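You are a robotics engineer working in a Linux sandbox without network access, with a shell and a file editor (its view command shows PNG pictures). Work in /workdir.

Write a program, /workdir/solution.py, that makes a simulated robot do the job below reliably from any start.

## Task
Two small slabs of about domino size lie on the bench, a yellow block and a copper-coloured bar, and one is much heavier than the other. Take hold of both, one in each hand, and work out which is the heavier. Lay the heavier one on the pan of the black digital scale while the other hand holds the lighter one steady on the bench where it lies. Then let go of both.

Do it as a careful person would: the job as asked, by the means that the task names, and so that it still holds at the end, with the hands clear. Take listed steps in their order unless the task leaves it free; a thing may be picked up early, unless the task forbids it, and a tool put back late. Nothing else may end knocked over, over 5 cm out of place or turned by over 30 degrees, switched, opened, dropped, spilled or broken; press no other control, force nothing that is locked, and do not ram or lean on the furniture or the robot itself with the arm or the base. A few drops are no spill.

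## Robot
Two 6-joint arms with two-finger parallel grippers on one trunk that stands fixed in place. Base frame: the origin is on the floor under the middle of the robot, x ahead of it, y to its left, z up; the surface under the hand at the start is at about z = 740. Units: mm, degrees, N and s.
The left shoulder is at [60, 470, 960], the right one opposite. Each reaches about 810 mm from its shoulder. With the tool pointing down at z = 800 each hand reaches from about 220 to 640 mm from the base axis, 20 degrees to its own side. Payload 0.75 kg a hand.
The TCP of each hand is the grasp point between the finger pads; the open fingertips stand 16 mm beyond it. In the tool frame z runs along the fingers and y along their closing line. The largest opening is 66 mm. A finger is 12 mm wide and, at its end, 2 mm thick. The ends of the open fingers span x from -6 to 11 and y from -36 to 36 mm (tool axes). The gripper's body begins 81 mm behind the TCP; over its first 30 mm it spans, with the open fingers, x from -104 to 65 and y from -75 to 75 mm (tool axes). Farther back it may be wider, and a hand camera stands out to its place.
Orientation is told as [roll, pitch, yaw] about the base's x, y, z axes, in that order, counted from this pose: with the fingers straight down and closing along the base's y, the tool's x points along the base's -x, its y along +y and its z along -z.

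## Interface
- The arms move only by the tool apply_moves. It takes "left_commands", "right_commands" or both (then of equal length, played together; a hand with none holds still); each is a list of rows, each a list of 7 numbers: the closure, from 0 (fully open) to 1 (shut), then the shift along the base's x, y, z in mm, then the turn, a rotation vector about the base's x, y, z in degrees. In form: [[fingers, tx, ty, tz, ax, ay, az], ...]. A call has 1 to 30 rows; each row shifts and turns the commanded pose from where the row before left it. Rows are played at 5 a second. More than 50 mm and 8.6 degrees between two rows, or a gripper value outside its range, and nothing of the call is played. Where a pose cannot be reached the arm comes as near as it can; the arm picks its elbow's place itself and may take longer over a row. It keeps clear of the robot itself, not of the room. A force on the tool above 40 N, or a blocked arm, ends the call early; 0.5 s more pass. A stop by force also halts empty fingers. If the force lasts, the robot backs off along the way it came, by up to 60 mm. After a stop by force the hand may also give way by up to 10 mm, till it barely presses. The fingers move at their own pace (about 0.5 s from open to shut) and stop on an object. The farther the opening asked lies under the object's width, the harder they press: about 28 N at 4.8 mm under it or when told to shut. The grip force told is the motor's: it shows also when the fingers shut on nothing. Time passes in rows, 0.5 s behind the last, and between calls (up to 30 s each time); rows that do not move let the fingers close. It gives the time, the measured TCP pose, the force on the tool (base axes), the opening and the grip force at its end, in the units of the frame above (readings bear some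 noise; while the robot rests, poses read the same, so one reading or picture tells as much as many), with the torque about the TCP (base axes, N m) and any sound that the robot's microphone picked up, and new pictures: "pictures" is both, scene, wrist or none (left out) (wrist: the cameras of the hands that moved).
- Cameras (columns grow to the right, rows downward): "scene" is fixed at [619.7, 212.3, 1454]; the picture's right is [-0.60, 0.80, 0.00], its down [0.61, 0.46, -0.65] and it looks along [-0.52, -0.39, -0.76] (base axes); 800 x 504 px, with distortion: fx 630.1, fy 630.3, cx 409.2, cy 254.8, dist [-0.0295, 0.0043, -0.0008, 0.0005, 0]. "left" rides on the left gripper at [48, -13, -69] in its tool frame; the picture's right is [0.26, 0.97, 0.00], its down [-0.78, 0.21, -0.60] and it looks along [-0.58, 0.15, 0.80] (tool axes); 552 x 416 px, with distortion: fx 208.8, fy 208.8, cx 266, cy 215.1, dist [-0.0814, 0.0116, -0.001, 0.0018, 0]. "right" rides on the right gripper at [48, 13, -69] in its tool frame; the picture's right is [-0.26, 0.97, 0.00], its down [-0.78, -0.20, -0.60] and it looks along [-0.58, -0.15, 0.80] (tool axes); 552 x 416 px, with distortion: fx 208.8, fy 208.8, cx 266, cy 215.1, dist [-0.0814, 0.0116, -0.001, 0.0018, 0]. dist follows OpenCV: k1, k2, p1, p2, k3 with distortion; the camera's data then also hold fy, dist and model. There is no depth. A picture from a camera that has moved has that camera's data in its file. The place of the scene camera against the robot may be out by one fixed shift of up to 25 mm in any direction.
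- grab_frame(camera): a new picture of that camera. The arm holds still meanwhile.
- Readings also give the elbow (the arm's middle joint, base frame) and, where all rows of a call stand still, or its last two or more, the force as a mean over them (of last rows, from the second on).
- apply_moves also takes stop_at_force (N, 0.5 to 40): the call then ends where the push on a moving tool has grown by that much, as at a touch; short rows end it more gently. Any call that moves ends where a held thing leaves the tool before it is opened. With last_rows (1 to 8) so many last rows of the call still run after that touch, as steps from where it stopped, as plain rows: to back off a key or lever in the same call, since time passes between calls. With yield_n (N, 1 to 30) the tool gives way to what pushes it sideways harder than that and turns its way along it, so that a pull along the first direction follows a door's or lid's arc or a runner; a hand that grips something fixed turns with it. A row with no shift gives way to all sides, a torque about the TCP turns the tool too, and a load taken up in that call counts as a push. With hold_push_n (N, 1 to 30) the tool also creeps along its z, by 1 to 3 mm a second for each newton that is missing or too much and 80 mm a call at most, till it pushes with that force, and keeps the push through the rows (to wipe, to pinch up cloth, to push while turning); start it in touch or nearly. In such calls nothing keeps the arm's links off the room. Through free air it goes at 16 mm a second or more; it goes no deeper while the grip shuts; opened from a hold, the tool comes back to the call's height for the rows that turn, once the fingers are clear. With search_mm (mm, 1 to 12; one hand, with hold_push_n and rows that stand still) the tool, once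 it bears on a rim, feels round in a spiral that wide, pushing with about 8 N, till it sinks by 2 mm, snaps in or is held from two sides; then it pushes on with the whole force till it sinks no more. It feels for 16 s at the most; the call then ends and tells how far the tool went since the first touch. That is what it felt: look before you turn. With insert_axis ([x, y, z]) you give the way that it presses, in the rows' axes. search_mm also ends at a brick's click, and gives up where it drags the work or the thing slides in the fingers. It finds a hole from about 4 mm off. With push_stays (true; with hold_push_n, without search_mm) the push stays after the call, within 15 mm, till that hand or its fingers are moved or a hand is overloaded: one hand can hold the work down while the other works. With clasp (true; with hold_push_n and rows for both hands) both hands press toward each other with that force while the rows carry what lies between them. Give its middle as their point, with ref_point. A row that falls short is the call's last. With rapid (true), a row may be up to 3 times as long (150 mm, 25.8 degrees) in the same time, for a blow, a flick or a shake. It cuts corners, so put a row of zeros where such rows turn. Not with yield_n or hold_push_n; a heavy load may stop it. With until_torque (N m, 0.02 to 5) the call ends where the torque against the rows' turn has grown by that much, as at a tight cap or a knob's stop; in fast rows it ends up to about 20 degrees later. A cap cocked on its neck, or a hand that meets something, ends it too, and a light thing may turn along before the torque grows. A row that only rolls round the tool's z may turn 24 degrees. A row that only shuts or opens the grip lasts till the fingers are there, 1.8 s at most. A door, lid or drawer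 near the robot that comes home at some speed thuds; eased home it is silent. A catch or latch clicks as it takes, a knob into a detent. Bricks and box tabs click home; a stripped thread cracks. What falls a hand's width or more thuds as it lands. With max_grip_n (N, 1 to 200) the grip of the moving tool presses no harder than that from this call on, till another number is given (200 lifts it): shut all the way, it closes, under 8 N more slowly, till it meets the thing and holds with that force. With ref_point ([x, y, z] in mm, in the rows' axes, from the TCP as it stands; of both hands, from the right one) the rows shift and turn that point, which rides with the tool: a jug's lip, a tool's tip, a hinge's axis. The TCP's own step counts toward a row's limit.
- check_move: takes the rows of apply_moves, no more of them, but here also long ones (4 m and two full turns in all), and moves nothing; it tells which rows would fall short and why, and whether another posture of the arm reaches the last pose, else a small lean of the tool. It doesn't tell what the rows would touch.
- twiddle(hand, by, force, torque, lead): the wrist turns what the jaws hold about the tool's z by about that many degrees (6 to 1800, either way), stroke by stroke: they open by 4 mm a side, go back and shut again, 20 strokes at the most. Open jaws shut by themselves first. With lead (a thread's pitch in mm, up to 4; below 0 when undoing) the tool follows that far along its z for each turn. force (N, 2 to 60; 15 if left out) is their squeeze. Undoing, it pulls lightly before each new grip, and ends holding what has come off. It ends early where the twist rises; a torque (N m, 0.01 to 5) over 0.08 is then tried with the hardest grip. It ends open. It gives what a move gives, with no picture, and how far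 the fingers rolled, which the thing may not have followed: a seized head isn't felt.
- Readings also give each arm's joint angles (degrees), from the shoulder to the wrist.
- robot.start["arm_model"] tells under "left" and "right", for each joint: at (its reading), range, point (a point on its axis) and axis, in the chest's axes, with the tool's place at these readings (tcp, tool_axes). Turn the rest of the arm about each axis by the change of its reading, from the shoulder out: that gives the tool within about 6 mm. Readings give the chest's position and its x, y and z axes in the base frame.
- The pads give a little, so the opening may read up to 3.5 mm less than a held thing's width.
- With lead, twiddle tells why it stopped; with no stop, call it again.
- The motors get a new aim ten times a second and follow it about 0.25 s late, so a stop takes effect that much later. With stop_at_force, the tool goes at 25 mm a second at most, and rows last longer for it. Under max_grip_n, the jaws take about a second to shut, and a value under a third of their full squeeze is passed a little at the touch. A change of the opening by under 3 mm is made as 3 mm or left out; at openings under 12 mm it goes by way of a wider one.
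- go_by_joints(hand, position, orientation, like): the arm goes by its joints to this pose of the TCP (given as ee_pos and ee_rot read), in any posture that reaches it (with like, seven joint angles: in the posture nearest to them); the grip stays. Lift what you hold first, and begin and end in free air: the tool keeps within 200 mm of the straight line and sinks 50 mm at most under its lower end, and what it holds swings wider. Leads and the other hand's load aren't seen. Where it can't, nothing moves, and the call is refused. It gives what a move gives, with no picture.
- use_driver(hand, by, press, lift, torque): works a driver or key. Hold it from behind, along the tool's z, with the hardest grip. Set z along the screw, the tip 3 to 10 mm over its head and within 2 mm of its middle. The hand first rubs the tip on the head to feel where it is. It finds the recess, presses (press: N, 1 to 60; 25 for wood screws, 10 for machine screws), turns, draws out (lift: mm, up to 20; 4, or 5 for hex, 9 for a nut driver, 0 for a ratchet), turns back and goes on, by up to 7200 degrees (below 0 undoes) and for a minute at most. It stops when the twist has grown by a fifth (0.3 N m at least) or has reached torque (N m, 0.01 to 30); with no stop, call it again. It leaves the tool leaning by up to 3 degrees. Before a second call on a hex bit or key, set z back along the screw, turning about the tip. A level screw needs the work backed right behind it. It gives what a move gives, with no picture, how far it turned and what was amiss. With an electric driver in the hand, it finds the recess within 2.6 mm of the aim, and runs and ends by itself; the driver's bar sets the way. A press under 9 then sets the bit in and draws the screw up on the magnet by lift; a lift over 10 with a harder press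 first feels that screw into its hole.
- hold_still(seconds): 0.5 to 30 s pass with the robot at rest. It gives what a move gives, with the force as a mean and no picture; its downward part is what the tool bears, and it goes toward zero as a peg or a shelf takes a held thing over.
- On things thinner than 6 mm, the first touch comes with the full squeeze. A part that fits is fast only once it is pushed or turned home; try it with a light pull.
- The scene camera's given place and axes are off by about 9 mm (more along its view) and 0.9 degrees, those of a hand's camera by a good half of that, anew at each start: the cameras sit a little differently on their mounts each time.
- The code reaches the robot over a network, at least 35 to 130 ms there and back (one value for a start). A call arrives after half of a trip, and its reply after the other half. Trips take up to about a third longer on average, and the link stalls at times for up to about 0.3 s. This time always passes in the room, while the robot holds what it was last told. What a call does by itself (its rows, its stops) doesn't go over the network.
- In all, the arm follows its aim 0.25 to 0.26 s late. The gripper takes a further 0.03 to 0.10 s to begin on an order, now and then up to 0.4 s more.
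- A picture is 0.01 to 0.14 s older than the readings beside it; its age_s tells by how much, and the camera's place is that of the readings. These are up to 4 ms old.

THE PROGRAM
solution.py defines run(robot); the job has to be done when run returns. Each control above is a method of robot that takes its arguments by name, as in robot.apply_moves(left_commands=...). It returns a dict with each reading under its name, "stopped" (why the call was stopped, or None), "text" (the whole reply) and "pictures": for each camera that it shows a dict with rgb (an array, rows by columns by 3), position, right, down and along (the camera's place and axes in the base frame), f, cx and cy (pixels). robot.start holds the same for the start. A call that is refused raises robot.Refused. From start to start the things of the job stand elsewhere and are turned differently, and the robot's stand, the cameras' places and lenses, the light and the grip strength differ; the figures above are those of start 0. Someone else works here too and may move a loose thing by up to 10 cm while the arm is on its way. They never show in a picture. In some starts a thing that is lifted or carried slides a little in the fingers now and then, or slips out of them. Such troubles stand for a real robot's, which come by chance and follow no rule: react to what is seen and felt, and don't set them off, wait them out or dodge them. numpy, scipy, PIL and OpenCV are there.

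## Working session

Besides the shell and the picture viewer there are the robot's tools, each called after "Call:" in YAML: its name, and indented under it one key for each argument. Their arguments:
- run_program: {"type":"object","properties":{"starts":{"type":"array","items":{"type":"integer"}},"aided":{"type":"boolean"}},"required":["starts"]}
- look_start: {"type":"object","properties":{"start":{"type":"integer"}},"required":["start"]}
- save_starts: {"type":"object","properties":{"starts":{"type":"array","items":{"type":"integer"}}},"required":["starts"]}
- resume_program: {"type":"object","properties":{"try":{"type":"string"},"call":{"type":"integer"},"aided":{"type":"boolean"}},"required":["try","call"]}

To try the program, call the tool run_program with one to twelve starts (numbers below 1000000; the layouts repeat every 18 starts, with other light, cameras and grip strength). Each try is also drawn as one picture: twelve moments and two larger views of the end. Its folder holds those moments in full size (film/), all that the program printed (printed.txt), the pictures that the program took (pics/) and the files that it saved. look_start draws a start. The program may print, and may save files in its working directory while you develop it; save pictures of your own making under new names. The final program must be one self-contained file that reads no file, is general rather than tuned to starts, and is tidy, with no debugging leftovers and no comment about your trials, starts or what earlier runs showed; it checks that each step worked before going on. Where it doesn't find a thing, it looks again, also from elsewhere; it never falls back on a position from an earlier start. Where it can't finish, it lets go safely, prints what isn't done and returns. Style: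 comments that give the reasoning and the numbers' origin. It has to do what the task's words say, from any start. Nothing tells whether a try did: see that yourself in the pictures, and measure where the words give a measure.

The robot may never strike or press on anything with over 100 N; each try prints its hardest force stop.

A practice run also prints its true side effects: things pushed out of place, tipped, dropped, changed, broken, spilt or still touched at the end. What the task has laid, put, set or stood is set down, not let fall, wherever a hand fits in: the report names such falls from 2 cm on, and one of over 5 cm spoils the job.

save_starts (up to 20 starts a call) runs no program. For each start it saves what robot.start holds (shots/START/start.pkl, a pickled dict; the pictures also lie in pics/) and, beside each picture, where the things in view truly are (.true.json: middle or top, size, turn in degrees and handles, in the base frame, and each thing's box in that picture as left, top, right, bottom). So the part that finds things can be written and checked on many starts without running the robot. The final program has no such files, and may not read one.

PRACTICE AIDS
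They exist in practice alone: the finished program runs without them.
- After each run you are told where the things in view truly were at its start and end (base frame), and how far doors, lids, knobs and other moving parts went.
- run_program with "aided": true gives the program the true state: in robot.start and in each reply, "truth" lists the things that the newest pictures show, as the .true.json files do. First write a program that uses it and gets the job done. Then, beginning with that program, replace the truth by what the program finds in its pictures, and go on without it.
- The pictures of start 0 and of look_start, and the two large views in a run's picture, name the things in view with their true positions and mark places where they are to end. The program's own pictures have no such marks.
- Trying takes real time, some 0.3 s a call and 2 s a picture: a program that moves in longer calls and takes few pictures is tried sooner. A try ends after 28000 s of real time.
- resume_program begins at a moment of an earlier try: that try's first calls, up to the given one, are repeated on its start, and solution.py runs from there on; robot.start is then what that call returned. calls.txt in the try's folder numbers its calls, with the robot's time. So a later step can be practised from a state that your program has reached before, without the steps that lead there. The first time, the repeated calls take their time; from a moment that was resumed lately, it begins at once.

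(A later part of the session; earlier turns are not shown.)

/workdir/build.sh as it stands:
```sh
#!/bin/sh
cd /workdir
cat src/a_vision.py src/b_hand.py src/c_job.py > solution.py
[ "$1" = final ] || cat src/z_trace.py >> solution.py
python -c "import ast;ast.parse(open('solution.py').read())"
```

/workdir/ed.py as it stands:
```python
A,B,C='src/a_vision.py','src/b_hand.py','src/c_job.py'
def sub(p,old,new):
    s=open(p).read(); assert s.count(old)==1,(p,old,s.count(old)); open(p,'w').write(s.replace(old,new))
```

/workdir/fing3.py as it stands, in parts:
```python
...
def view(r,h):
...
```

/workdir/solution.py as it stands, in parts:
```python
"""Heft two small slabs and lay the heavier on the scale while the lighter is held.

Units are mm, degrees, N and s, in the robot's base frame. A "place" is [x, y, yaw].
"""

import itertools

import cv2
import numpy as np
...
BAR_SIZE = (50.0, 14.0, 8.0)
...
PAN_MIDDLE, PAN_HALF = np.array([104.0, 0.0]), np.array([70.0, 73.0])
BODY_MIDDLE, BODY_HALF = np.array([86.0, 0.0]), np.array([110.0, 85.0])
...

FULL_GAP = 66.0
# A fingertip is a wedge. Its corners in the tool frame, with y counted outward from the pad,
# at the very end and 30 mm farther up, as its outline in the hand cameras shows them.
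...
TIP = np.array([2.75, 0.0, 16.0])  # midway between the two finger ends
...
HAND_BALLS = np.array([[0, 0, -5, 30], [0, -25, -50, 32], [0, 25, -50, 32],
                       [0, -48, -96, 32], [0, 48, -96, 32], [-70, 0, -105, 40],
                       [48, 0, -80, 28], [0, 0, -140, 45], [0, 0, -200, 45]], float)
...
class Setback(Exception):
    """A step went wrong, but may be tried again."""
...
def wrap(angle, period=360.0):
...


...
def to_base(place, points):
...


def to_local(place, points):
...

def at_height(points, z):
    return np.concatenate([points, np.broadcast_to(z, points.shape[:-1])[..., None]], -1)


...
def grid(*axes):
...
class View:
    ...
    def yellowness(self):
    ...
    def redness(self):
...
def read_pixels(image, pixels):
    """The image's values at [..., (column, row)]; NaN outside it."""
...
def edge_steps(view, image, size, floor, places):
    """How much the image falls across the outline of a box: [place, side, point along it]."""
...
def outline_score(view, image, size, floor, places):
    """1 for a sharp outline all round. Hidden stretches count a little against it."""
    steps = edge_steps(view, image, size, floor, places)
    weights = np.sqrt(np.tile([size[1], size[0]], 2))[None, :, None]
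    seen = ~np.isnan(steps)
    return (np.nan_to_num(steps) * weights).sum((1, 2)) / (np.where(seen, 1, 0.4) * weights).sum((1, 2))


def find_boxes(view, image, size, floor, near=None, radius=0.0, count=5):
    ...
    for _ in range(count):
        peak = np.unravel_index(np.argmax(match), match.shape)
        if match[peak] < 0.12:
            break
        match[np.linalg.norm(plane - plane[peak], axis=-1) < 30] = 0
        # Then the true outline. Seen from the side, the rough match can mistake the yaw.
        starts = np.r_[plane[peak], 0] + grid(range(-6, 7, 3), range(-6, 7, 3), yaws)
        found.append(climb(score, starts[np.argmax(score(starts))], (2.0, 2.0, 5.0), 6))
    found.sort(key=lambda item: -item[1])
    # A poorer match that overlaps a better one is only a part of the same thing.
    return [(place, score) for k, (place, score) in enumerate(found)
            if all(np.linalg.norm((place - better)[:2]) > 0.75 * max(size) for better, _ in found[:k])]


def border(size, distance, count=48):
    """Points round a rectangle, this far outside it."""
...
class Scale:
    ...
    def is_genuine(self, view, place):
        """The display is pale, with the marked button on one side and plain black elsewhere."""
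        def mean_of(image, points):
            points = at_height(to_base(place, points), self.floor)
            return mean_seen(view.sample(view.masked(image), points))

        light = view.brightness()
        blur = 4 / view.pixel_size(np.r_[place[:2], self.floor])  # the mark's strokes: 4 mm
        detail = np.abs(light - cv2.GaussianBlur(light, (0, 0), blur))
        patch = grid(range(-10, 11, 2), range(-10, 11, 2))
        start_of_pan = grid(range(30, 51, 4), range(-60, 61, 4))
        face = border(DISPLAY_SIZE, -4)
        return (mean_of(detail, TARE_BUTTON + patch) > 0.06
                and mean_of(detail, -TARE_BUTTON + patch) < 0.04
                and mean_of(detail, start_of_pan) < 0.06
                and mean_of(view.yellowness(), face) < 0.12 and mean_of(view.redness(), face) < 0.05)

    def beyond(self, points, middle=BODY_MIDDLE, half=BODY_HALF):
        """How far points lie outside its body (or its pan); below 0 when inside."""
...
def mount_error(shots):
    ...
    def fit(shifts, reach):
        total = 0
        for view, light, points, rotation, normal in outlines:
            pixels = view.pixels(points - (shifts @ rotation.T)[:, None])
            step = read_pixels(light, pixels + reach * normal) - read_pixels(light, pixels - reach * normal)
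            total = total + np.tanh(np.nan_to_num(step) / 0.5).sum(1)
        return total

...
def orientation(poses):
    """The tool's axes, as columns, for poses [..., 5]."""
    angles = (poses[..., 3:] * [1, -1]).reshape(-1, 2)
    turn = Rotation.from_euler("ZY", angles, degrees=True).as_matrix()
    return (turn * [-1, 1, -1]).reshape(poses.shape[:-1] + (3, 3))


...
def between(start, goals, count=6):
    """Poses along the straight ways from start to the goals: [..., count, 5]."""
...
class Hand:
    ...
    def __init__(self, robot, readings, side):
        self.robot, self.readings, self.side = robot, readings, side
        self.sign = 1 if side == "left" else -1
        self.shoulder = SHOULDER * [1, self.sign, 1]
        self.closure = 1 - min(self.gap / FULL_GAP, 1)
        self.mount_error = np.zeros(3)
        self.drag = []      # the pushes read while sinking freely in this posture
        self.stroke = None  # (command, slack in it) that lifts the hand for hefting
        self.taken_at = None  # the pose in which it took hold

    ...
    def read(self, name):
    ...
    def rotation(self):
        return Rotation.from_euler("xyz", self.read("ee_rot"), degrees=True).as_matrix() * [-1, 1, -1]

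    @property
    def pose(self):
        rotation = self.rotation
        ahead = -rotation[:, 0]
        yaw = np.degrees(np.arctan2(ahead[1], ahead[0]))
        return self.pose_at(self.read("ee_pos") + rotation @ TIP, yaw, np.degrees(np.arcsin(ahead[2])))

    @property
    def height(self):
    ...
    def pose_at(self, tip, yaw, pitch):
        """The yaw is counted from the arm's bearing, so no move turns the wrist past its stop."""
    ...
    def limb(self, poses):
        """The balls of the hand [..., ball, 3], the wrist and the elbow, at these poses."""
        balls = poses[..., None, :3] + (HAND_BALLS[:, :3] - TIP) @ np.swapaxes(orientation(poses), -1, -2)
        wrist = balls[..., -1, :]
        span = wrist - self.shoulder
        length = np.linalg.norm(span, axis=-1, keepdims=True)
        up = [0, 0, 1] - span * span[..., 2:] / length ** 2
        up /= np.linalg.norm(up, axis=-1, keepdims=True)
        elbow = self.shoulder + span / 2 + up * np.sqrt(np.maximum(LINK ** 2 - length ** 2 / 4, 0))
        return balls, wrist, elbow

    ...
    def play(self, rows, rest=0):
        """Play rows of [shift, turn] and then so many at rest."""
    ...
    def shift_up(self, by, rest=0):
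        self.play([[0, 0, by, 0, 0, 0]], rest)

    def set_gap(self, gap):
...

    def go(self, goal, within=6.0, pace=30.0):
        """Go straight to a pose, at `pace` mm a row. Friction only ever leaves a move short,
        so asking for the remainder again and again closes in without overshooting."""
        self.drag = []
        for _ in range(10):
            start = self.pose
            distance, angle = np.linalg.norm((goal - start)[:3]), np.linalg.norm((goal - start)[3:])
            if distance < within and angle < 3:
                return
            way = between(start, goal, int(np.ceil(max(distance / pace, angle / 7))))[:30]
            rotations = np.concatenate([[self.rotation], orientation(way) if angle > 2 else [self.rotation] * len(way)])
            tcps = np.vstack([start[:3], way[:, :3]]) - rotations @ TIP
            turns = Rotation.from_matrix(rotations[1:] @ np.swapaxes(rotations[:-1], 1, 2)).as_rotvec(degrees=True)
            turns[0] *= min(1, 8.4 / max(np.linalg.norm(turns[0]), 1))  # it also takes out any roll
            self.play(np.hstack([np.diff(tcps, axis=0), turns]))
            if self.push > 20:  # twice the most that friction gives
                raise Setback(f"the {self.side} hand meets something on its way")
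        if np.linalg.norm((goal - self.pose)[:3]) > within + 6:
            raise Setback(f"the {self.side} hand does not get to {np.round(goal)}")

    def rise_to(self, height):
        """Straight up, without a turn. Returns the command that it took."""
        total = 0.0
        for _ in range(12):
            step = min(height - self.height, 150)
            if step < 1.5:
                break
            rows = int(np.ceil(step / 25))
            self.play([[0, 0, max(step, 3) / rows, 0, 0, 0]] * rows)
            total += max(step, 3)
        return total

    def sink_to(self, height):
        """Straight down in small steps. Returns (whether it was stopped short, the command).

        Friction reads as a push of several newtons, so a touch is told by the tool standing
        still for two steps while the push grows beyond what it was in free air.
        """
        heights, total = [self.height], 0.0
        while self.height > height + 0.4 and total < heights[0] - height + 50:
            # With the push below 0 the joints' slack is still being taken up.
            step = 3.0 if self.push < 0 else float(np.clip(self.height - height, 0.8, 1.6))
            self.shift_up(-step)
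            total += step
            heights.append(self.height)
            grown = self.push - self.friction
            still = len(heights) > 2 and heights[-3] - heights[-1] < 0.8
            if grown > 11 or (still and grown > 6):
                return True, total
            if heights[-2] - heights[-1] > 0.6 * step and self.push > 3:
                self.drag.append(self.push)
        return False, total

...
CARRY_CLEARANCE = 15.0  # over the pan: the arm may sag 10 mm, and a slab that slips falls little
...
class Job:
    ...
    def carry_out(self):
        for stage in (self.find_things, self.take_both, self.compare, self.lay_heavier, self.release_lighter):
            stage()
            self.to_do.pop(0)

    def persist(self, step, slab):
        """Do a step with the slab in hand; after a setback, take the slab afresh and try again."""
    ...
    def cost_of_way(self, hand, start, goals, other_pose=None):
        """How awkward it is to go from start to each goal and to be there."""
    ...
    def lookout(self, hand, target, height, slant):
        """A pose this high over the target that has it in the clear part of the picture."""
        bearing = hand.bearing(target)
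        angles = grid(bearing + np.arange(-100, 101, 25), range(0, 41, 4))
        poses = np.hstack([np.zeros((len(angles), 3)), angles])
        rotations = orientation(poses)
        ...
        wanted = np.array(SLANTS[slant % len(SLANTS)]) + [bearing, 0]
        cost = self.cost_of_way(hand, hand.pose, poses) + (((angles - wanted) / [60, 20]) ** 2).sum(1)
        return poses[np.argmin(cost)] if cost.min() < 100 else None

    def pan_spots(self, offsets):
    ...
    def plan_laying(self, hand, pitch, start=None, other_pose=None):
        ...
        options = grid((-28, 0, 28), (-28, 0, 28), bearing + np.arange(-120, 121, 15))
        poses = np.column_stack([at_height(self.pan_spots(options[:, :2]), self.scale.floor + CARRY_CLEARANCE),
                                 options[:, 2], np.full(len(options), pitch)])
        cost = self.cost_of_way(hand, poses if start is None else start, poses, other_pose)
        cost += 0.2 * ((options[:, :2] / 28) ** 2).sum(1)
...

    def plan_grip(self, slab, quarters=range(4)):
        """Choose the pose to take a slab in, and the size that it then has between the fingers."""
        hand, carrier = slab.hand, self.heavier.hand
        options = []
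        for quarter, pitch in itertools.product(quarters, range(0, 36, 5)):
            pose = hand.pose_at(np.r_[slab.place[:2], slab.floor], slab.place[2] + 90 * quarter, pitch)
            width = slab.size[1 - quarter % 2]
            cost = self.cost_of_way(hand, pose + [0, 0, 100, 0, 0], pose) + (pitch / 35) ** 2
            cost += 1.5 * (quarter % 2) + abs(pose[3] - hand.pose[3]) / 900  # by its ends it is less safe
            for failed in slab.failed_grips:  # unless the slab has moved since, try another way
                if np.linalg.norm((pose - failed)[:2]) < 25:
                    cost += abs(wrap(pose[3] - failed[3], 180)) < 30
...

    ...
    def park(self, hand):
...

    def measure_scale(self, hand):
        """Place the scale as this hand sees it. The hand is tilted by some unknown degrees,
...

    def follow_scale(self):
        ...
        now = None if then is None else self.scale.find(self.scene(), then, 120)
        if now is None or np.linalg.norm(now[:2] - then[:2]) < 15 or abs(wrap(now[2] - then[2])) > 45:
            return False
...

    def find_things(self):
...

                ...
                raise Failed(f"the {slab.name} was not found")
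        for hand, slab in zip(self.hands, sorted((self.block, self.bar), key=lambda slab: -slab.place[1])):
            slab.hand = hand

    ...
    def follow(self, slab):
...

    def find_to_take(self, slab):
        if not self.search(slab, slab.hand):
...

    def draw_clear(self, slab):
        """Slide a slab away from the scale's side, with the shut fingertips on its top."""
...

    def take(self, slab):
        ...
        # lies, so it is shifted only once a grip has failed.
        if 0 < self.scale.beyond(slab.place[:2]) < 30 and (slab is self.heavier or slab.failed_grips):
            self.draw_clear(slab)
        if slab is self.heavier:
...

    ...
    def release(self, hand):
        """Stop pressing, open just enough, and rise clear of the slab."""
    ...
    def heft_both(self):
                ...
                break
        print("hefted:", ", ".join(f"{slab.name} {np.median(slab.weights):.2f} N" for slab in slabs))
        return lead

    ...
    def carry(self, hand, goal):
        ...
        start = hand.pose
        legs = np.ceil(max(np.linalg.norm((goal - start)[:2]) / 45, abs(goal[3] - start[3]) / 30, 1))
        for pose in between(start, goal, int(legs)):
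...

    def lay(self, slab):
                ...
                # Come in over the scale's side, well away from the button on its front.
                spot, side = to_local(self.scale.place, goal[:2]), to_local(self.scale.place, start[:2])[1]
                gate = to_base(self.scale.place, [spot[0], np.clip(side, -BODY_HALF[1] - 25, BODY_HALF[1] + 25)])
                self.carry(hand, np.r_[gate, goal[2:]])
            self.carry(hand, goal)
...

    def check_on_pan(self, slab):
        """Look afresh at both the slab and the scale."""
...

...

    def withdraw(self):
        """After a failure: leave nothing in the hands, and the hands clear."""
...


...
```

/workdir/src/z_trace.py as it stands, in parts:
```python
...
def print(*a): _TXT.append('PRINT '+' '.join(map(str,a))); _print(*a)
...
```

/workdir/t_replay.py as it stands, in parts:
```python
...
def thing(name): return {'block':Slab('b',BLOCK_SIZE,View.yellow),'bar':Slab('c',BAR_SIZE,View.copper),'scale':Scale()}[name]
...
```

```bash
cd /workdir && python - <<'E'
from ed import *
# ---- a_vision
sub(A,'''"""Heft two small slabs and lay the heavier on the scale while the lighter is held.

Units''','''"""Heft two small slabs and lay the heavier on the scale while the lighter is held.

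The scene camera gives rough places. Each hand then homes in on its slab with its own camera,
which shares most of that hand's errors, and feels for the height. Both slabs are hefted
against the same lift made empty. Every step is checked, and a slab that has been moved or has
slipped is looked for and taken afresh.

Units''')
sub(A,'''    steps = edge_steps(view, image, size, floor, places)
    weights = np.sqrt(np.tile([size[1], size[0]], 2))[None, :, None]
    seen = ~np.isnan(steps)
    return (np.nan_to_num(steps) * weights).sum((1, 2)) / (np.where(seen, 1, 0.4) * weights).sum((1, 2))
''','''    steps = edge_steps(view, image, size, floor, places)
    weights = np.sqrt(np.tile([size[1], size[0]], 2))[None, :, None]  # long sides tell more
    counted = np.where(np.isnan(steps), 0.4, 1) * weights
    return (np.nan_to_num(steps) * weights).sum((1, 2)) / counted.sum((1, 2))
''')
sub(A,'''    found.sort(key=lambda item: -item[1])
    # A poorer match that overlaps a better one is only a part of the same thing.
    return [(place, score) for k, (place, score) in enumerate(found)
            if all(np.linalg.norm((place - better)[:2]) > 0.75 * max(size) for better, _ in found[:k])]
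''','''
    # A poorer match that overlaps a better one is only a part of the same thing.
    found.sort(key=lambda item: -item[1])
    return [item for k, item in enumerate(found)
            if all(apart(item[0], better) > 0.75 * max(size) for better, _ in found[:k])]
''')
sub(A,'''def at_height(points, z):''','''def apart(first, second):
    """The level distance between two places or poses."""
    return np.linalg.norm(first[:2] - second[:2])


def at_height(points, z):''')
sub(A,'''                and mean_of(view.yellowness(), face) < 0.12 and mean_of(view.redness(), face) < 0.05)
''','''                and mean_of(view.yellowness(), face) < 0.12
                and mean_of(view.redness(), face) < 0.05)
''')
sub(A,'''            step = read_pixels(light, pixels + reach * normal) - read_pixels(light, pixels - reach * normal)
            total = total + np.tanh(np.nan_to_num(step) / 0.5).sum(1)
''','''            outside = read_pixels(light, pixels + reach * normal)
            inside = read_pixels(light, pixels - reach * normal)
            total = total + np.tanh(np.nan_to_num(outside - inside) / 0.5).sum(1)
''')
# ---- b_hand
sub(B,'''        return Rotation.from_euler("xyz", self.read("ee_rot"), degrees=True).as_matrix() * [-1, 1, -1]
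''','''        turn = Rotation.from_euler("xyz", self.read("ee_rot"), degrees=True)
        return turn.as_matrix() * FINGERS_DOWN
''')
sub(B,"    return (turn * [-1, 1, -1]).reshape(","    return (turn * FINGERS_DOWN).reshape(")
sub(A,'''FULL_GAP = 66.0
''','''FINGERS_DOWN = [-1, 1, -1]  # the tool's axes against the base's, at roll, pitch and yaw 0
FULL_GAP = 66.0
''')
sub(B,'''        yaw = np.degrees(np.arctan2(ahead[1], ahead[0]))
        return self.pose_at(self.read("ee_pos") + rotation @ TIP, yaw, np.degrees(np.arcsin(ahead[2])))
''','''        yaw, pitch = np.degrees([np.arctan2(ahead[1], ahead[0]), np.arcsin(ahead[2])])
        return self.pose_at(self.read("ee_pos") + rotation @ TIP, yaw, pitch)
''')
sub(B,'''        balls = poses[..., None, :3] + (HAND_BALLS[:, :3] - TIP) @ np.swapaxes(orientation(poses), -1, -2)
''','''        axes = np.swapaxes(orientation(poses), -1, -2)
        balls = poses[..., None, :3] + (HAND_BALLS[:, :3] - TIP) @ axes
''')
sub(B,'''        self.play([[0, 0, by, 0, 0, 0]], rest)
''','''        rows = int(abs(by) // 45) + 1  # a row may be 50 mm long
        self.play([[0, 0, by / rows, 0, 0, 0]] * rows, rest)
''')
s=open(B).read()
old=s[s.index("    def go(self"):s.index("    def rise_to")]
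new='''    def go(self, goal, within=6.0, pace=30.0):
        """Go straight to a pose, at `pace` mm a row. Friction only ever leaves a move short,
        so asking for the remainder again and again closes in without overshooting."""
        self.drag = []
        for _ in range(10):
            start = self.pose
            distance, angle = np.linalg.norm((goal - start)[:3]), np.linalg.norm((goal - start)[3:])
            if distance < within and angle < 3:
                return
            # A call may have 30 rows, and a row may turn by 8.6 degrees.
            way = between(start, goal, int(np.ceil(max(distance / pace, angle / 7))))[:30]
            rotations = np.tile(self.rotation, (len(way) + 1, 1, 1))
            if angle > 2:
                rotations[1:] = orientation(way)
            tcps = np.vstack([start[:3], way[:, :3]]) - rotations @ TIP
            turns = Rotation.from_matrix(rotations[1:] @ np.swapaxes(rotations[:-1], 1, 2))
            turns = turns.as_rotvec(degrees=True)
            turns[0] *= min(1, 8.4 / max(np.linalg.norm(turns[0]), 1))  # it also takes out any roll
            self.play(np.hstack([np.diff(tcps, axis=0), turns]))
            if self.push > 20:  # twice the most that friction gives
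                raise Setback(f"the {self.side} hand meets something on its way")
        if np.linalg.norm((goal - self.pose)[:3]) > within + 6:
            raise Setback(f"the {self.side} hand does not get to {np.round(goal)}")

'''
s=s.replace(old,new)
old=s[s.index("    def rise_to"):s.index("    def sink_to")]
new='''    def rise_to(self, height):
        """Straight up, without a turn."""
        for _ in range(12):
            step = min(height - self.height, 150)
            if step < 1.5:
                return
            rows = int(np.ceil(step / 25))
            self.play([[0, 0, max(step, 3) / rows, 0, 0, 0]] * rows)

'''
s=s.replace(old,new); open(B,'w').write(s)
sub(B,'''        self.drag = []      # the pushes read while sinking freely in this posture
        self.stroke = None  # (command, slack in it) that lifts the hand for hefting
''','''        self.drag = []        # the pushes read while sinking freely in this posture
        self.stroke = None    # (command, slack in it) that lifts the hand for hefting
''')
# ---- c_job
sub(C,'''        for stage in (self.find_things, self.take_both, self.compare, self.lay_heavier, self.release_lighter):
''','''        for stage in (self.find_things, self.take_both, self.compare,
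                      self.lay_heavier, self.release_lighter):
''')
sub(C,'''        cost = self.cost_of_way(hand, hand.pose, poses) + (((angles - wanted) / [60, 20]) ** 2).sum(1)
''','''        cost = self.cost_of_way(hand, hand.pose, poses)
        cost += (((angles - wanted) / [60, 20]) ** 2).sum(1)
''')
sub(C,'''        poses = np.column_stack([at_height(self.pan_spots(options[:, :2]), self.scale.floor + CARRY_CLEARANCE),
                                 options[:, 2], np.full(len(options), pitch)])
''','''        tips = at_height(self.pan_spots(options[:, :2]), self.scale.floor + CARRY_CLEARANCE)
        poses = np.column_stack([tips, options[:, 2], np.full(len(options), pitch)])
''')
sub(C,'''        """Choose the pose to take a slab in, and the size that it then has between the fingers."""
        hand, carrier = slab.hand, self.heavier.hand
        options = []
''','''        """Choose the pose to take a slab in, and the size that it then has between the fingers.
        The hand may be turned by so many quarter turns against the slab's length."""
        hand, carrier = slab.hand, self.heavier.hand
        tip = np.r_[slab.place[:2], slab.floor]
        options = []
''')
sub(C,"hand.pose_at(np.r_[slab.place[:2], slab.floor], slab.place[2] + 90 * quarter, pitch)","hand.pose_at(tip, slab.place[2] + 90 * quarter, pitch)")
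sub(C,'''            cost = self.cost_of_way(hand, pose + [0, 0, 100, 0, 0], pose) + (pitch / 35) ** 2
            cost += 1.5 * (quarter % 2) + abs(pose[3] - hand.pose[3]) / 900  # by its ends it is less safe
''','''            cost = self.cost_of_way(hand, pose + [0, 0, 100, 0, 0], pose)
            cost += abs(pose[3] - hand.pose[3]) / 900
            cost += (pitch / 35) ** 2 + 1.5 * (quarter % 2)  # upright and by its sides is safest
''')
sub(C,"if np.linalg.norm((pose - failed)[:2]) < 25:","if apart(pose, failed) < 25:")
sub(C,"if now is None or np.linalg.norm(now[:2] - then[:2]) < 15 or abs(wrap(now[2] - then[2])) > 45:","if now is None or apart(now, then) < 15 or abs(now[2] - then[2]) > 45:")
sub(C,'''        for hand, slab in zip(self.hands, sorted((self.block, self.bar), key=lambda slab: -slab.place[1])):
''','''        left_to_right = sorted((self.block, self.bar), key=lambda slab: -slab.place[1])
        for hand, slab in zip(self.hands, left_to_right):
''')
s=open(C).read().replace("find_to_take","locate")
old=s[s.index("    def locate(self"):s.index("    def draw_clear")]
s=s.replace(old,'')
s=s.replace("    def measure_scale(self, hand):",old+"    def measure_scale(self, hand):"); open(C,'w').write(s)
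sub(C,'''        if 0 < self.scale.beyond(slab.place[:2]) < 30 and (slab is self.heavier or slab.failed_grips):
''','''        hemmed_in = 0 < self.scale.beyond(slab.place[:2]) < 30
        if hemmed_in and (slab is self.heavier or slab.failed_grips):
''')
sub(C,'''        print("hefted:", ", ".join(f"{slab.name} {np.median(slab.weights):.2f} N" for slab in slabs))
''','''        print("hefted:", ", ".join(f"{s.name} {np.median(s.weights):.2f} N" for s in slabs))
''')
sub(C,"legs = np.ceil(max(np.linalg.norm((goal - start)[:2]) / 45, abs(goal[3] - start[3]) / 30, 1))","legs = np.ceil(max(apart(goal, start) / 45, abs(goal[3] - start[3]) / 30, 1))")
sub(C,'''                spot, side = to_local(self.scale.place, goal[:2]), to_local(self.scale.place, start[:2])[1]
                gate = to_base(self.scale.place, [spot[0], np.clip(side, -BODY_HALF[1] - 25, BODY_HALF[1] + 25)])
''','''                (_, side), (depth, _) = to_local(self.scale.place, [start[:2], goal[:2]])
                beside = BODY_HALF[1] + BAR_SIZE[0] / 2
                gate = to_base(self.scale.place, [depth, np.clip(side, -beside, beside)])
''')
s=open(C).read()
old=s[s.index("    def check_on_pan"):s.index("    def withdraw")]
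new='''    def look_after_release(self, slab):
        slab.hand.set_gap(FULL_GAP)
        try:
            self.follow(slab)
        except Setback:
            self.locate(slab)

    def check_on_pan(self, slab):
        """Look afresh at both the slab and the scale."""
        self.look_after_release(slab)
        self.measure_scale(slab.hand)
        corners = to_base(slab.place, grid((-0.5, 0.5), (-0.5, 0.5)) * slab.size[:2])
        if self.scale.beyond(corners, PAN_MIDDLE, PAN_HALF).max() > 5:
            raise Setback("it does not lie wholly on the pan")

    def lay_heavier(self):
        self.persist(self.steady, self.lighter)
        self.persist(self.lay, self.heavier)
        self.park(self.heavier.hand)

    def release_lighter(self):
        self.release(self.lighter.hand)
        self.look_after_release(self.lighter)
        self.park(self.lighter.hand)

'''
s=s.replace(old,new); open(C,'w').write(s)
E
./build.sh final; awk 'length>100{print FILENAME":"FNR": "$0}' solution.py; wc -l solution.py; sed -n '1,75p' solution.py; sed -n '/^TRIES/,/def other/p' solution.py
```

```text
1073 solution.py
"""Heft two small slabs and lay the heavier on the scale while the lighter is held.

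The scene camera gives rough places. Each hand then homes in on its slab with its own camera,
which shares most of that hand's errors, and feels for the height. Both slabs are hefted
against the same lift made empty. Every step is checked, and a slab that has been moved or has
slipped is looked for and taken afresh.

Units are mm, degrees, N and s, in the robot's base frame. A "place" is [x, y, yaw].
"""

import itertools

import cv2
import numpy as np
from scipy.ndimage import map_coordinates
from scipy.spatial.transform import Rotation

# ---------------------------------------------------------------- the things

BENCH_Z = 740.0                  # from the robot's description; each hand feels for it as well
ZONE = ((190, 620), (-500, 500))  # x and y of the bench that the hands can reach
CLOSE_BY = 45.0                  # a thing is seen within this of its last place, or has moved

BLOCK_SIZE = (39.0, 24.0, 14.5)  # length, width, height
BAR_SIZE = (50.0, 14.0, 8.0)

# The scale is placed by its display, the one part that stands out against the dark bench.
# In its frame the origin is the display's middle and x runs from there across the pan.
SCALE_HEIGHT = 18.0
DISPLAY_SIZE = (26.0, 60.0, 0.0)
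PAN_MIDDLE, PAN_HALF = np.array([104.0, 0.0]), np.array([70.0, 73.0])
BODY_MIDDLE, BODY_HALF = np.array([86.0, 0.0]), np.array([110.0, 85.0])
TARE_BUTTON = np.array([0.0, -55.0])

# ----------------------------------------------------------------- the robot

FINGERS_DOWN = [-1, 1, -1]  # the tool's axes against the base's, at roll, pitch and yaw 0
FULL_GAP = 66.0
# A fingertip is a wedge. Its corners in the tool frame, with y counted outward from the pad,
# at the very end and 30 mm farther up, as its outline in the hand cameras shows them.
FINGER_END = np.array([[-2.2, 0, 16], [7.7, 0, 16], [7.7, 1.7, 16], [-2.2, 1.7, 16]])
FINGER_UP = np.array([[-13.2, 3.1, -14], [13.4, 0, -14], [13.4, 15.7, -14], [-10.2, 15.7, -14]])
TIP = np.array([2.75, 0.0, 16.0])  # midway between the two finger ends
CAMERA = np.array([48.0, 0.0, -69.0])  # on the tool, but for 13 mm to one side

# Read off the arm model: the shoulder is 470 mm to the side, upper arm and forearm are
# nearly of one length, and the wrist's middle lies 200 mm behind the TCP.
SHOULDER = np.array([60.0, 470.0, 960.0])
LINK = 303.0
# Balls [x, y, z, radius] in the tool frame that wrap the hand as the robot's description
# spans it: fingers, their rail, the bracket ahead, the camera behind, and last the wrist.
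HAND_BALLS = np.array([[0, 0, -5, 30], [0, -25, -50, 32], [0, 25, -50, 32],
                       [0, -48, -96, 32], [0, 48, -96, 32], [-70, 0, -105, 40],
                       [48, 0, -80, 28], [0, 0, -140, 45], [0, 0, -200, 45]], float)
STAND_X, STAND_Z = 170.0, 835.0  # front edge and top of the plate that the arms stand on


class Setback(Exception):
    """A step went wrong, but may be tried again."""


class Failed(Exception):
    """The job cannot be finished."""


def wrap(angle, period=360.0):
    return (angle + period / 2) % period - period / 2


def turned(points, yaw):
    """Points [..., 2] turned about z; yaw broadcasts against their leading axes."""
    points = np.asarray(points, float)
    c, s = np.cos(np.radians(yaw)), np.sin(np.radians(yaw))
    x, y = points[..., 0], points[..., 1]
    return np.stack([c * x - s * y, s * x + c * y], -1)
TRIES = 10
PARK = np.array([300.0, 330.0, BENCH_Z + 250])  # on the hand's own side, clear of the work
SPARE_GAP = 20.0     # the hand strays up to 8 mm sideways when it turns from down to up
TIP_CLEARANCE = 2.0  # fingertips that bear on the bench jam when they open or shut
DEEPEST = BENCH_Z - 15  # the bench is felt above this, for all the error in the read pose
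HEFT_HEIGHT = 7.0
CARRY_CLEARANCE = 15.0  # over the pan: the arm may sag 10 mm, and a slab that slips falls little
# (turn from the arm's bearing, pitch) of successive looks; a new slant moves the lamp's glare.
SLANTS = ((0, 15), (-50, 28), (50, 28), (0, 0), (0, 32))


class Job:
    def __init__(self, robot):
        self.robot = robot
        self.readings = dict(robot.start)
        self.hands = [Hand(robot, self.readings, side) for side in ("left", "right")]
        self.block = Slab("yellow block", BLOCK_SIZE, View.yellow)
        self.bar = Slab("copper bar", BAR_SIZE, View.copper)
        self.scale = Scale()
        self.scale_in_scene = None
        # Metal is the likelier to be heavy, so its hand gets ready for the pan; hefting decides.
        self.heavier, self.lighter = self.bar, self.block
        self.compared = False
        self.to_do = ["find the things", "take hold of both slabs", "tell which is heavier",
                      "lay the heavier on the scale", "let go of the lighter"]

    def carry_out(self):
        for stage in (self.find_things, self.take_both, self.compare,
                      self.lay_heavier, self.release_lighter):
            stage()
            self.to_do.pop(0)

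    def persist(self, step, slab):
        """Do a step with the slab in hand; after a setback, take the slab afresh and try again."""
        for _ in range(TRIES):
            try:
                if not slab.hand.holds():
                    self.take(slab)
                return step(slab)
            except Setback as setback:
                print(f"{slab.name}: {setback}")
                was_shut = slab.hand.closure == 1
                self.let_go(slab.hand)
                if was_shut:  # so it will be found below the hand
                    slab.place = slab.hand.pose[[0, 1, 3]]
                    slab.floor = self.scale.floor_under(slab.place)
        raise Failed(f"no success with the {slab.name} in {TRIES} tries")

    # Choosing poses

    def other(self, hand):
```

```bash
cd /workdir && ls && cat build.sh && wc -l src/*.py solution.py && cat src/a_vision.py
```

```text
an2.py
build.sh
data.py
ed.py
exp
ff.py
fing.py
fing2.py
fing3.py
geo.py
mont.py
pic_at.py
pics
runs
shots
show.py
solution.py
src
src_bak_010
start0
summ.py
t_plan.py
t_replay.py
t_vis.py
t_vis2.py
t_vis3.py
t_vis4.py
tilt.py
tr.sh
tr2.sh
truth.py
view
vis.pkl
#!/bin/sh
cd /workdir
cat src/a_vision.py src/b_hand.py src/c_job.py > solution.py
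[ "$1" = final ] || cat src/z_trace.py >> solution.py
python -c "import ast;ast.parse(open('solution.py').read())"
   399 src/a_vision.py
   214 src/b_hand.py
   460 src/c_job.py
    17 src/z_drop.py
    18 src/z_misc.py
    45 src/z_trace.py
  1073 solution.py
  2226 total
"""Heft two small slabs and lay the heavier on the scale while the lighter is held.

The scene camera gives rough places. Each hand then homes in on its slab with its own camera,
which shares most of that hand's errors, and feels for the height. Both slabs are hefted
against the same lift made empty. Every step is checked, and a slab that has been moved or has
slipped is looked for and taken afresh.

Units are mm, degrees, N and s, in the robot's base frame. A "place" is [x, y, yaw].
"""

import itertools

import cv2
import numpy as np
from scipy.ndimage import map_coordinates
from scipy.spatial.transform import Rotation

# ---------------------------------------------------------------- the things

BENCH_Z = 740.0                  # from the robot's description; each hand feels for it as well
ZONE = ((190, 620), (-500, 500))  # x and y of the bench that the hands can reach
CLOSE_BY = 45.0                  # a thing is seen within this of its last place, or has moved

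BLOCK_SIZE = (39.0, 24.0, 14.5)  # length, width, height
BAR_SIZE = (50.0, 14.0, 8.0)

# The scale is placed by its display, the one part that stands out against the dark bench.
# In its frame the origin is the display's middle and x runs from there across the pan.
SCALE_HEIGHT = 18.0
DISPLAY_SIZE = (26.0, 60.0, 0.0)
PAN_MIDDLE, PAN_HALF = np.array([104.0, 0.0]), np.array([70.0, 73.0])
BODY_MIDDLE, BODY_HALF = np.array([86.0, 0.0]), np.array([110.0, 85.0])
TARE_BUTTON = np.array([0.0, -55.0])

# ----------------------------------------------------------------- the robot

FINGERS_DOWN = [-1, 1, -1]  # the tool's axes against the base's, at roll, pitch and yaw 0
FULL_GAP = 66.0
# A fingertip is a wedge. Its corners in the tool frame, with y counted outward from the pad,
# at the very end and 30 mm farther up, as its outline in the hand cameras shows them.
FINGER_END = np.array([[-2.2, 0, 16], [7.7, 0, 16], [7.7, 1.7, 16], [-2.2, 1.7, 16]])
FINGER_UP = np.array([[-13.2, 3.1, -14], [13.4, 0, -14], [13.4, 15.7, -14], [-10.2, 15.7, -14]])
TIP = np.array([2.75, 0.0, 16.0])  # midway between the two finger ends
CAMERA = np.array([48.0, 0.0, -69.0])  # on the tool, but for 13 mm to one side

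# Read off the arm model: the shoulder is 470 mm to the side, upper arm and forearm are
# nearly of one length, and the wrist's middle lies 200 mm behind the TCP.
SHOULDER = np.array([60.0, 470.0, 960.0])
LINK = 303.0
# Balls [x, y, z, radius] in the tool frame that wrap the hand as the robot's description
# spans it: fingers, their rail, the bracket ahead, the camera behind, and last the wrist.
HAND_BALLS = np.array([[0, 0, -5, 30], [0, -25, -50, 32], [0, 25, -50, 32],
                       [0, -48, -96, 32], [0, 48, -96, 32], [-70, 0, -105, 40],
                       [48, 0, -80, 28], [0, 0, -140, 45], [0, 0, -200, 45]], float)
STAND_X, STAND_Z = 170.0, 835.0  # front edge and top of the plate that the arms stand on


class Setback(Exception):
    """A step went wrong, but may be tried again."""


class Failed(Exception):
    """The job cannot be finished."""


def wrap(angle, period=360.0):
    return (angle + period / 2) % period - period / 2


def turned(points, yaw):
    """Points [..., 2] turned about z; yaw broadcasts against their leading axes."""
    points = np.asarray(points, float)
    c, s = np.cos(np.radians(yaw)), np.sin(np.radians(yaw))
    x, y = points[..., 0], points[..., 1]
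    return np.stack([c * x - s * y, s * x + c * y], -1)


def to_base(place, points):
    return place[:2] + turned(points, place[2])


def to_local(place, points):
    return turned(np.asarray(points) - place[:2], -place[2])


def apart(first, second):
    """The level distance between two places or poses."""
    return np.linalg.norm(first[:2] - second[:2])


def at_height(points, z):
    return np.concatenate([points, np.broadcast_to(z, points.shape[:-1])[..., None]], -1)


def ramp(value, low, high):
    return np.clip((value - low) / (high - low), 0, 1)


def grid(*axes):
    return np.array(list(itertools.product(*axes)), float)


# -------------------------------------------------------------------- seeing


class View:
    """A picture with its camera's geometry."""

    def __init__(self, picture, shift=0.0):
        self.picture = picture
        self.eye = np.asarray(picture["position"], float) + shift
        self.axes = np.array([picture[key] for key in ("right", "down", "along")], float)
        self.raw = cv2.GaussianBlur(np.asarray(picture["rgb"], np.float32), (0, 0), 0.7)
        self.hidden = np.zeros(self.raw.shape[:2], np.uint8)
        # Most of any picture is grey (bench, robot, floor), which tells the colour cast.
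        middling = self.raw[(self.raw.min(2) > 25) & (self.raw.max(2) < 220)]
        cast = np.median(middling / middling[:, 1:2], 0) if len(middling) else np.ones(3)
        self.red, self.green, self.blue = np.moveaxis(self.raw / cast, 2, 0)

    def pixels(self, points):
        """Columns and rows at which points appear, by OpenCV's lens model."""
        seen = (points - self.eye) @ self.axes.T
        depth = np.maximum(seen[..., 2], 1.0)
        x, y = seen[..., 0] / depth, seen[..., 1] / depth
        k1, k2, p1, p2, k3 = self.picture.get("dist", np.zeros(5))
        r2 = np.minimum(x * x + y * y, 5.0)  # the picture's corners are at 4
        gain = 1 + r2 * (k1 + r2 * (k2 + r2 * k3))
        xy = np.clip(x * y, -5, 5)
        u = x * gain + 2 * p1 * xy + p2 * (r2 + 2 * np.minimum(x * x, 5))
        v = y * gain + 2 * p2 * xy + p1 * (r2 + 2 * np.minimum(y * y, 5))
        f = self.picture["f"]
        return np.stack([self.picture["cx"] + f * u,
                         self.picture["cy"] + self.picture.get("fy", f) * v], -1)

    def hide(self, corners):
        """Leave out of account what lies behind the convex body with these corners."""
        outline = cv2.convexHull(np.int32(np.round(self.pixels(corners))))
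        cv2.fillConvexPoly(self.hidden, outline, 1)
        cv2.polylines(self.hidden, [outline], True, 1, 3)

    def masked(self, image):
        return np.where(self.hidden, np.nan, image).astype(np.float32)

    def sample(self, image, points):
        return read_pixels(image, self.pixels(points))

    def pixel_size(self, point):
        return np.linalg.norm(point - self.eye) / self.picture["f"]

    def yellowness(self):
        # Half or more on the block, a quarter on copper and on knots in the wood.
        return (self.green - self.blue) / (self.green + 25)

    def redness(self):
        # About 0.3 on copper, under 0.1 on the bench, over 0.5 on things that are truly red.
        return (self.red - self.green) / (self.red + 25)

    def yellow(self):
        return ramp(self.yellowness(), 0.16, 0.4) * ramp(self.redness(), 0.5, 0.4)

    def copper(self):
        # Where the bar mirrors a lamp it is white but for a copper-coloured rim.
        tinted = ramp(self.redness(), 0.05, 0.2) * ramp(self.redness(), 0.6, 0.45)
        glare = ramp(self.raw.min(2), 150, 190) * ramp(self.raw[..., 0], 190, 240)
        return np.maximum(tinted, glare) * ramp(self.yellowness(), 0.45, 0.32)

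    def brightness(self):
        return np.log(self.green + 15)

    def lit(self):
        # The display is brighter than the scale's top, and greener even where that shines.
        tint = (2 * self.green - self.red - self.blue) / (2 * self.green + 50)
        return self.brightness() / 0.8 + np.clip(tint, -0.02, 0.1) / 0.12


def read_pixels(image, pixels):
    """The image's values at [..., (column, row)]; NaN outside it."""
    return map_coordinates(image, [pixels[..., 1], pixels[..., 0]], order=1, cval=np.nan)


def climb(score, start, steps, rounds):
    """Maximise score(candidates) on ever finer grids round start."""
    offsets = grid(*[range(-2, 3)] * len(start))
    offsets = offsets[np.argsort(np.abs(offsets).sum(1), kind="stable")]
    best = np.asarray(start, float)
    for k in range(rounds):
        candidates = best + offsets * np.asarray(steps) * 0.55 ** k
        scores = score(candidates)
        best = candidates[np.argmax(scores)]
    return best, scores.max()


def edge_steps(view, image, size, floor, places):
    """How much the image falls across the outline of a box: [place, side, point along it]."""
    length, width, height = size
    normals = np.array([[1, 0], [0, 1], [-1, 0], [0, -1]], float)
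    along = np.linspace(-0.8, 0.8, 9)[None, :, None]  # short of the rounded corners
    rim = (normals[:, None] + along * turned(normals, 90)[:, None]) * [length / 2, width / 2]
    yaws = places[:, 2, None, None]
    rim = places[:, None, None, :2] + turned(rim, yaws)
    normals = turned(normals[:, None], yaws)
    # A side that faces the camera shows down to its foot, the others end at the top edge.
    faces = ((view.eye[:2] - rim) * normals).sum(-1) > 0
    z = np.where(faces, floor, floor + height)
    pixel = view.pixel_size(np.r_[places[0, :2], floor])
    steps = []
    for reach in (max(1.0, 1.2 * pixel), max(2.5, 2.2 * pixel)):
        inside = view.sample(image, at_height(rim - reach * normals, z))
        outside = view.sample(image, at_height(rim + reach * normals, z))
        steps.append(np.clip(inside - outside, -1, 1))
    return np.mean(steps, 0)


def outline_score(view, image, size, floor, places):
    """1 for a sharp outline all round. Hidden stretches count a little against it."""
    steps = edge_steps(view, image, size, floor, places)
    weights = np.sqrt(np.tile([size[1], size[0]], 2))[None, :, None]  # long sides tell more
    counted = np.where(np.isnan(steps), 0.4, 1) * weights
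    return (np.nan_to_num(steps) * weights).sum((1, 2)) / counted.sum((1, 2))


def find_boxes(view, image, size, floor, near=None, radius=0.0, count=5):
    """The likeliest places of a box that is high in the image: [(place, score), ...]."""
    cell, margin = 2.0, 40.0
    spans = ZONE if near is None else [(c - radius, c + radius) for c in near[:2]]
    xs, ys = (np.arange(low - margin, high + margin, cell) for low, high in spans)
    plane = np.stack(np.meshgrid(xs, ys, indexing="ij"), -1)
    top_view = view.sample(image, at_height(plane, floor + 0.7 * size[2]))
    unseen = np.isnan(top_view)
    if unseen.all():
        return []
    top_view[unseen] = np.median(top_view[~unseen])

    # First a rough match, inside against a 7 mm border, on the view from above.
    span = np.arange(-margin, margin + 1, cell)
    patch = np.stack(np.meshgrid(span, span, indexing="ij"), -1)
    yaws = np.arange(0, 180, 15)
    matches = []
    for yaw in yaws:
        beyond = (np.abs(turned(patch, -yaw)) - np.array(size[:2]) / 2).max(-1)
        inside, border = beyond < 0, (beyond > 1) & (beyond < 8)
        matches.append(cv2.filter2D(top_view, -1, inside / inside.sum() - border / border.sum()))
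    match = np.max(matches, 0)
    match[unseen] = 0
    if near is not None:
        match[np.linalg.norm(plane - near[:2], axis=-1) > radius] = 0
    for axis, (low, high) in enumerate(ZONE):
        match[(plane[..., axis] < low) | (plane[..., axis] > high)] = 0

    def score(places):
        return outline_score(view, image, size, floor, places)

    found = []
    for _ in range(count):
        peak = np.unravel_index(np.argmax(match), match.shape)
        if match[peak] < 0.12:
            break
        match[np.linalg.norm(plane - plane[peak], axis=-1) < 30] = 0
        # Then the true outline. Seen from the side, the rough match can mistake the yaw.
        starts = np.r_[plane[peak], 0] + grid(range(-6, 7, 3), range(-6, 7, 3), yaws)
        found.append(climb(score, starts[np.argmax(score(starts))], (2.0, 2.0, 5.0), 6))

    # A poorer match that overlaps a better one is only a part of the same thing.
    found.sort(key=lambda item: -item[1])
    return [item for k, item in enumerate(found)
            if all(apart(item[0], better) > 0.75 * max(size) for better, _ in found[:k])]


def border(size, distance, count=48):
    """Points round a rectangle, this far outside it."""
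    rays = turned([1.0, 0.0], np.linspace(0, 360, count, endpoint=False))
    return rays / np.abs(rays).max(1, keepdims=True) * (np.array(size[:2]) / 2 + distance)


def mean_seen(values):
    seen = ~np.isnan(values)
    return values[seen].mean() if seen.any() else 0.0


class Slab:
    """One of the two slabs, and what is known of it."""

    def __init__(self, name, size, colour):
        self.name, self.size, self.colour = name, size, colour
        self.place, self.floor = None, BENCH_Z
        self.hand = None
        self.tare, self.weights = None, []
        self.failed_grips = []  # the planned poses of the grips that did not come off

    def find(self, view, near=None, radius=0.0):
        # Glare or a finger can spoil half the outline; that is let pass only at a known place.
        least = 0.35 if near is not None and radius <= CLOSE_BY else 0.55
        image = view.masked(self.colour(view))
        for place, score in find_boxes(view, image, self.size, self.floor, near, radius):
            if score > least and self.is_genuine(view, place):
                return place
        return None

    def is_genuine(self, view, place):
        """A slab has a warm rim, unlike a white label, and lies on grey, unlike a print."""
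        def round_it(image, distance, height=self.size[2]):
            points = to_base(place, border(self.size, distance))
            return view.sample(view.masked(image), at_height(points, self.floor + height))

        warmth = (view.red - view.blue) / (view.red + 25)
        rim = np.max([round_it(warmth, inset) for inset in (-3, -1.5, 0)], 0)
        # Seen from low down, the slab itself covers a part of either ring, but not the same.
        gaudy = ramp(np.hypot(view.redness(), view.yellowness()), 0.3, 0.45)
        ground = np.minimum(round_it(gaudy, 18), round_it(gaudy, 18, height=0))
        return mean_seen(rim) > 0.06 and mean_seen(ground) < 0.1


class Scale:
    """The scale. Its place is that of the display, with the yaw pointing to the pan."""

    name = "scale"
    floor = BENCH_Z + SCALE_HEIGHT

    def __init__(self):
        self.place = None

    def find(self, view, near=None, radius=0.0):
        image = view.masked(view.lit())
        for place, score in find_boxes(view, image, DISPLAY_SIZE, self.floor, near, radius):
            place[2] = wrap(place[2], 180)  # a scale stands with its display toward its user
            if score > 0.6 and self.is_genuine(view, place):
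                return place
        return None

    def is_genuine(self, view, place):
        """The display is pale, with the marked button on one side and plain black elsewhere."""
        def mean_of(image, points):
            points = at_height(to_base(place, points), self.floor)
            return mean_seen(view.sample(view.masked(image), points))

        light = view.brightness()
        blur = 4 / view.pixel_size(np.r_[place[:2], self.floor])  # the mark's strokes: 4 mm
        detail = np.abs(light - cv2.GaussianBlur(light, (0, 0), blur))
        patch = grid(range(-10, 11, 2), range(-10, 11, 2))
        start_of_pan = grid(range(30, 51, 4), range(-60, 61, 4))
        face = border(DISPLAY_SIZE, -4)
        return (mean_of(detail, TARE_BUTTON + patch) > 0.06
                and mean_of(detail, -TARE_BUTTON + patch) < 0.04
                and mean_of(detail, start_of_pan) < 0.06
                and mean_of(view.yellowness(), face) < 0.12
                and mean_of(view.redness(), face) < 0.05)

    def beyond(self, points, middle=BODY_MIDDLE, half=BODY_HALF):
        """How far points lie outside its body (or its pan); below 0 when inside."""
        return (np.abs(to_local(self.place, points) - middle) - half).max(-1)

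    def away(self, place):
        """The direction that leads straight out through its nearest side."""
        offset = to_local(self.place, place[:2]) - BODY_MIDDLE
        nearest = np.eye(2)[np.argmax(np.abs(offset) - BODY_HALF)]
        return turned(nearest * np.sign(offset), self.place[2])

    def floor_under(self, point, reach=0.0):
        """The highest surface within reach of the point."""
        return self.floor if self.beyond(point[:2]) < reach else BENCH_Z


def finger_corners(gap, side, length=1.0):
    """One finger's wedge in the tool frame: four corners at its end, four farther up."""
    corners = np.vstack([FINGER_END, FINGER_END + (FINGER_UP - FINGER_END) * length])
    return (corners + [0, gap / 2, 0]) * [1, side, 1]


def mount_error(shots):
    """How far a hand's camera sits from its stated place, in the tool frame.

    The error can be as large as a slab is wide. The fingers are in every picture, dark on a
    lighter ground, so the shift is the one that lays their known outline on the seen one.
    Each shot is (view, TCP, orientation, gap).
    """
    outlines = []
    for (view, tcp, rotation, gap), side in itertools.product(shots, (-1, 1)):
        corners = finger_corners(gap, side)
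        middle = view.pixels(tcp + rotation @ corners.mean(0))
        for first, last, count in ((4, 0, 10), (0, 1, 3), (2, 6, 14)):  # edges of the silhouette
            shares = (np.arange(count)[:, None] + 0.5) / count
            points = corners[first] + (corners[last] - corners[first]) * shares
            ends = view.pixels(tcp + corners[[first, last]] @ rotation.T)
            normal = turned(ends[1] - ends[0], 90) / np.linalg.norm(ends[1] - ends[0])
            normal *= np.sign(normal @ (ends.mean(0) - middle))
            outlines.append((view, view.brightness(), tcp + points @ rotation.T, rotation, normal))

    def fit(shifts, reach):
        total = 0
        for view, light, points, rotation, normal in outlines:
            pixels = view.pixels(points - (shifts @ rotation.T)[:, None])
            outside = read_pixels(light, pixels + reach * normal)
            inside = read_pixels(light, pixels - reach * normal)
            total = total + np.tanh(np.nan_to_num(outside - inside) / 0.5).sum(1)
        return total

    shifts = grid(*[np.arange(-18, 19, 1.5)] * 3)
    rough = shifts[np.argmax(fit(shifts, 4) + fit(shifts, 2))]
    return climb(lambda shifts: fit(shifts, 1.5), rough, (1.0, 1.0, 1.0), 4)[0]
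```

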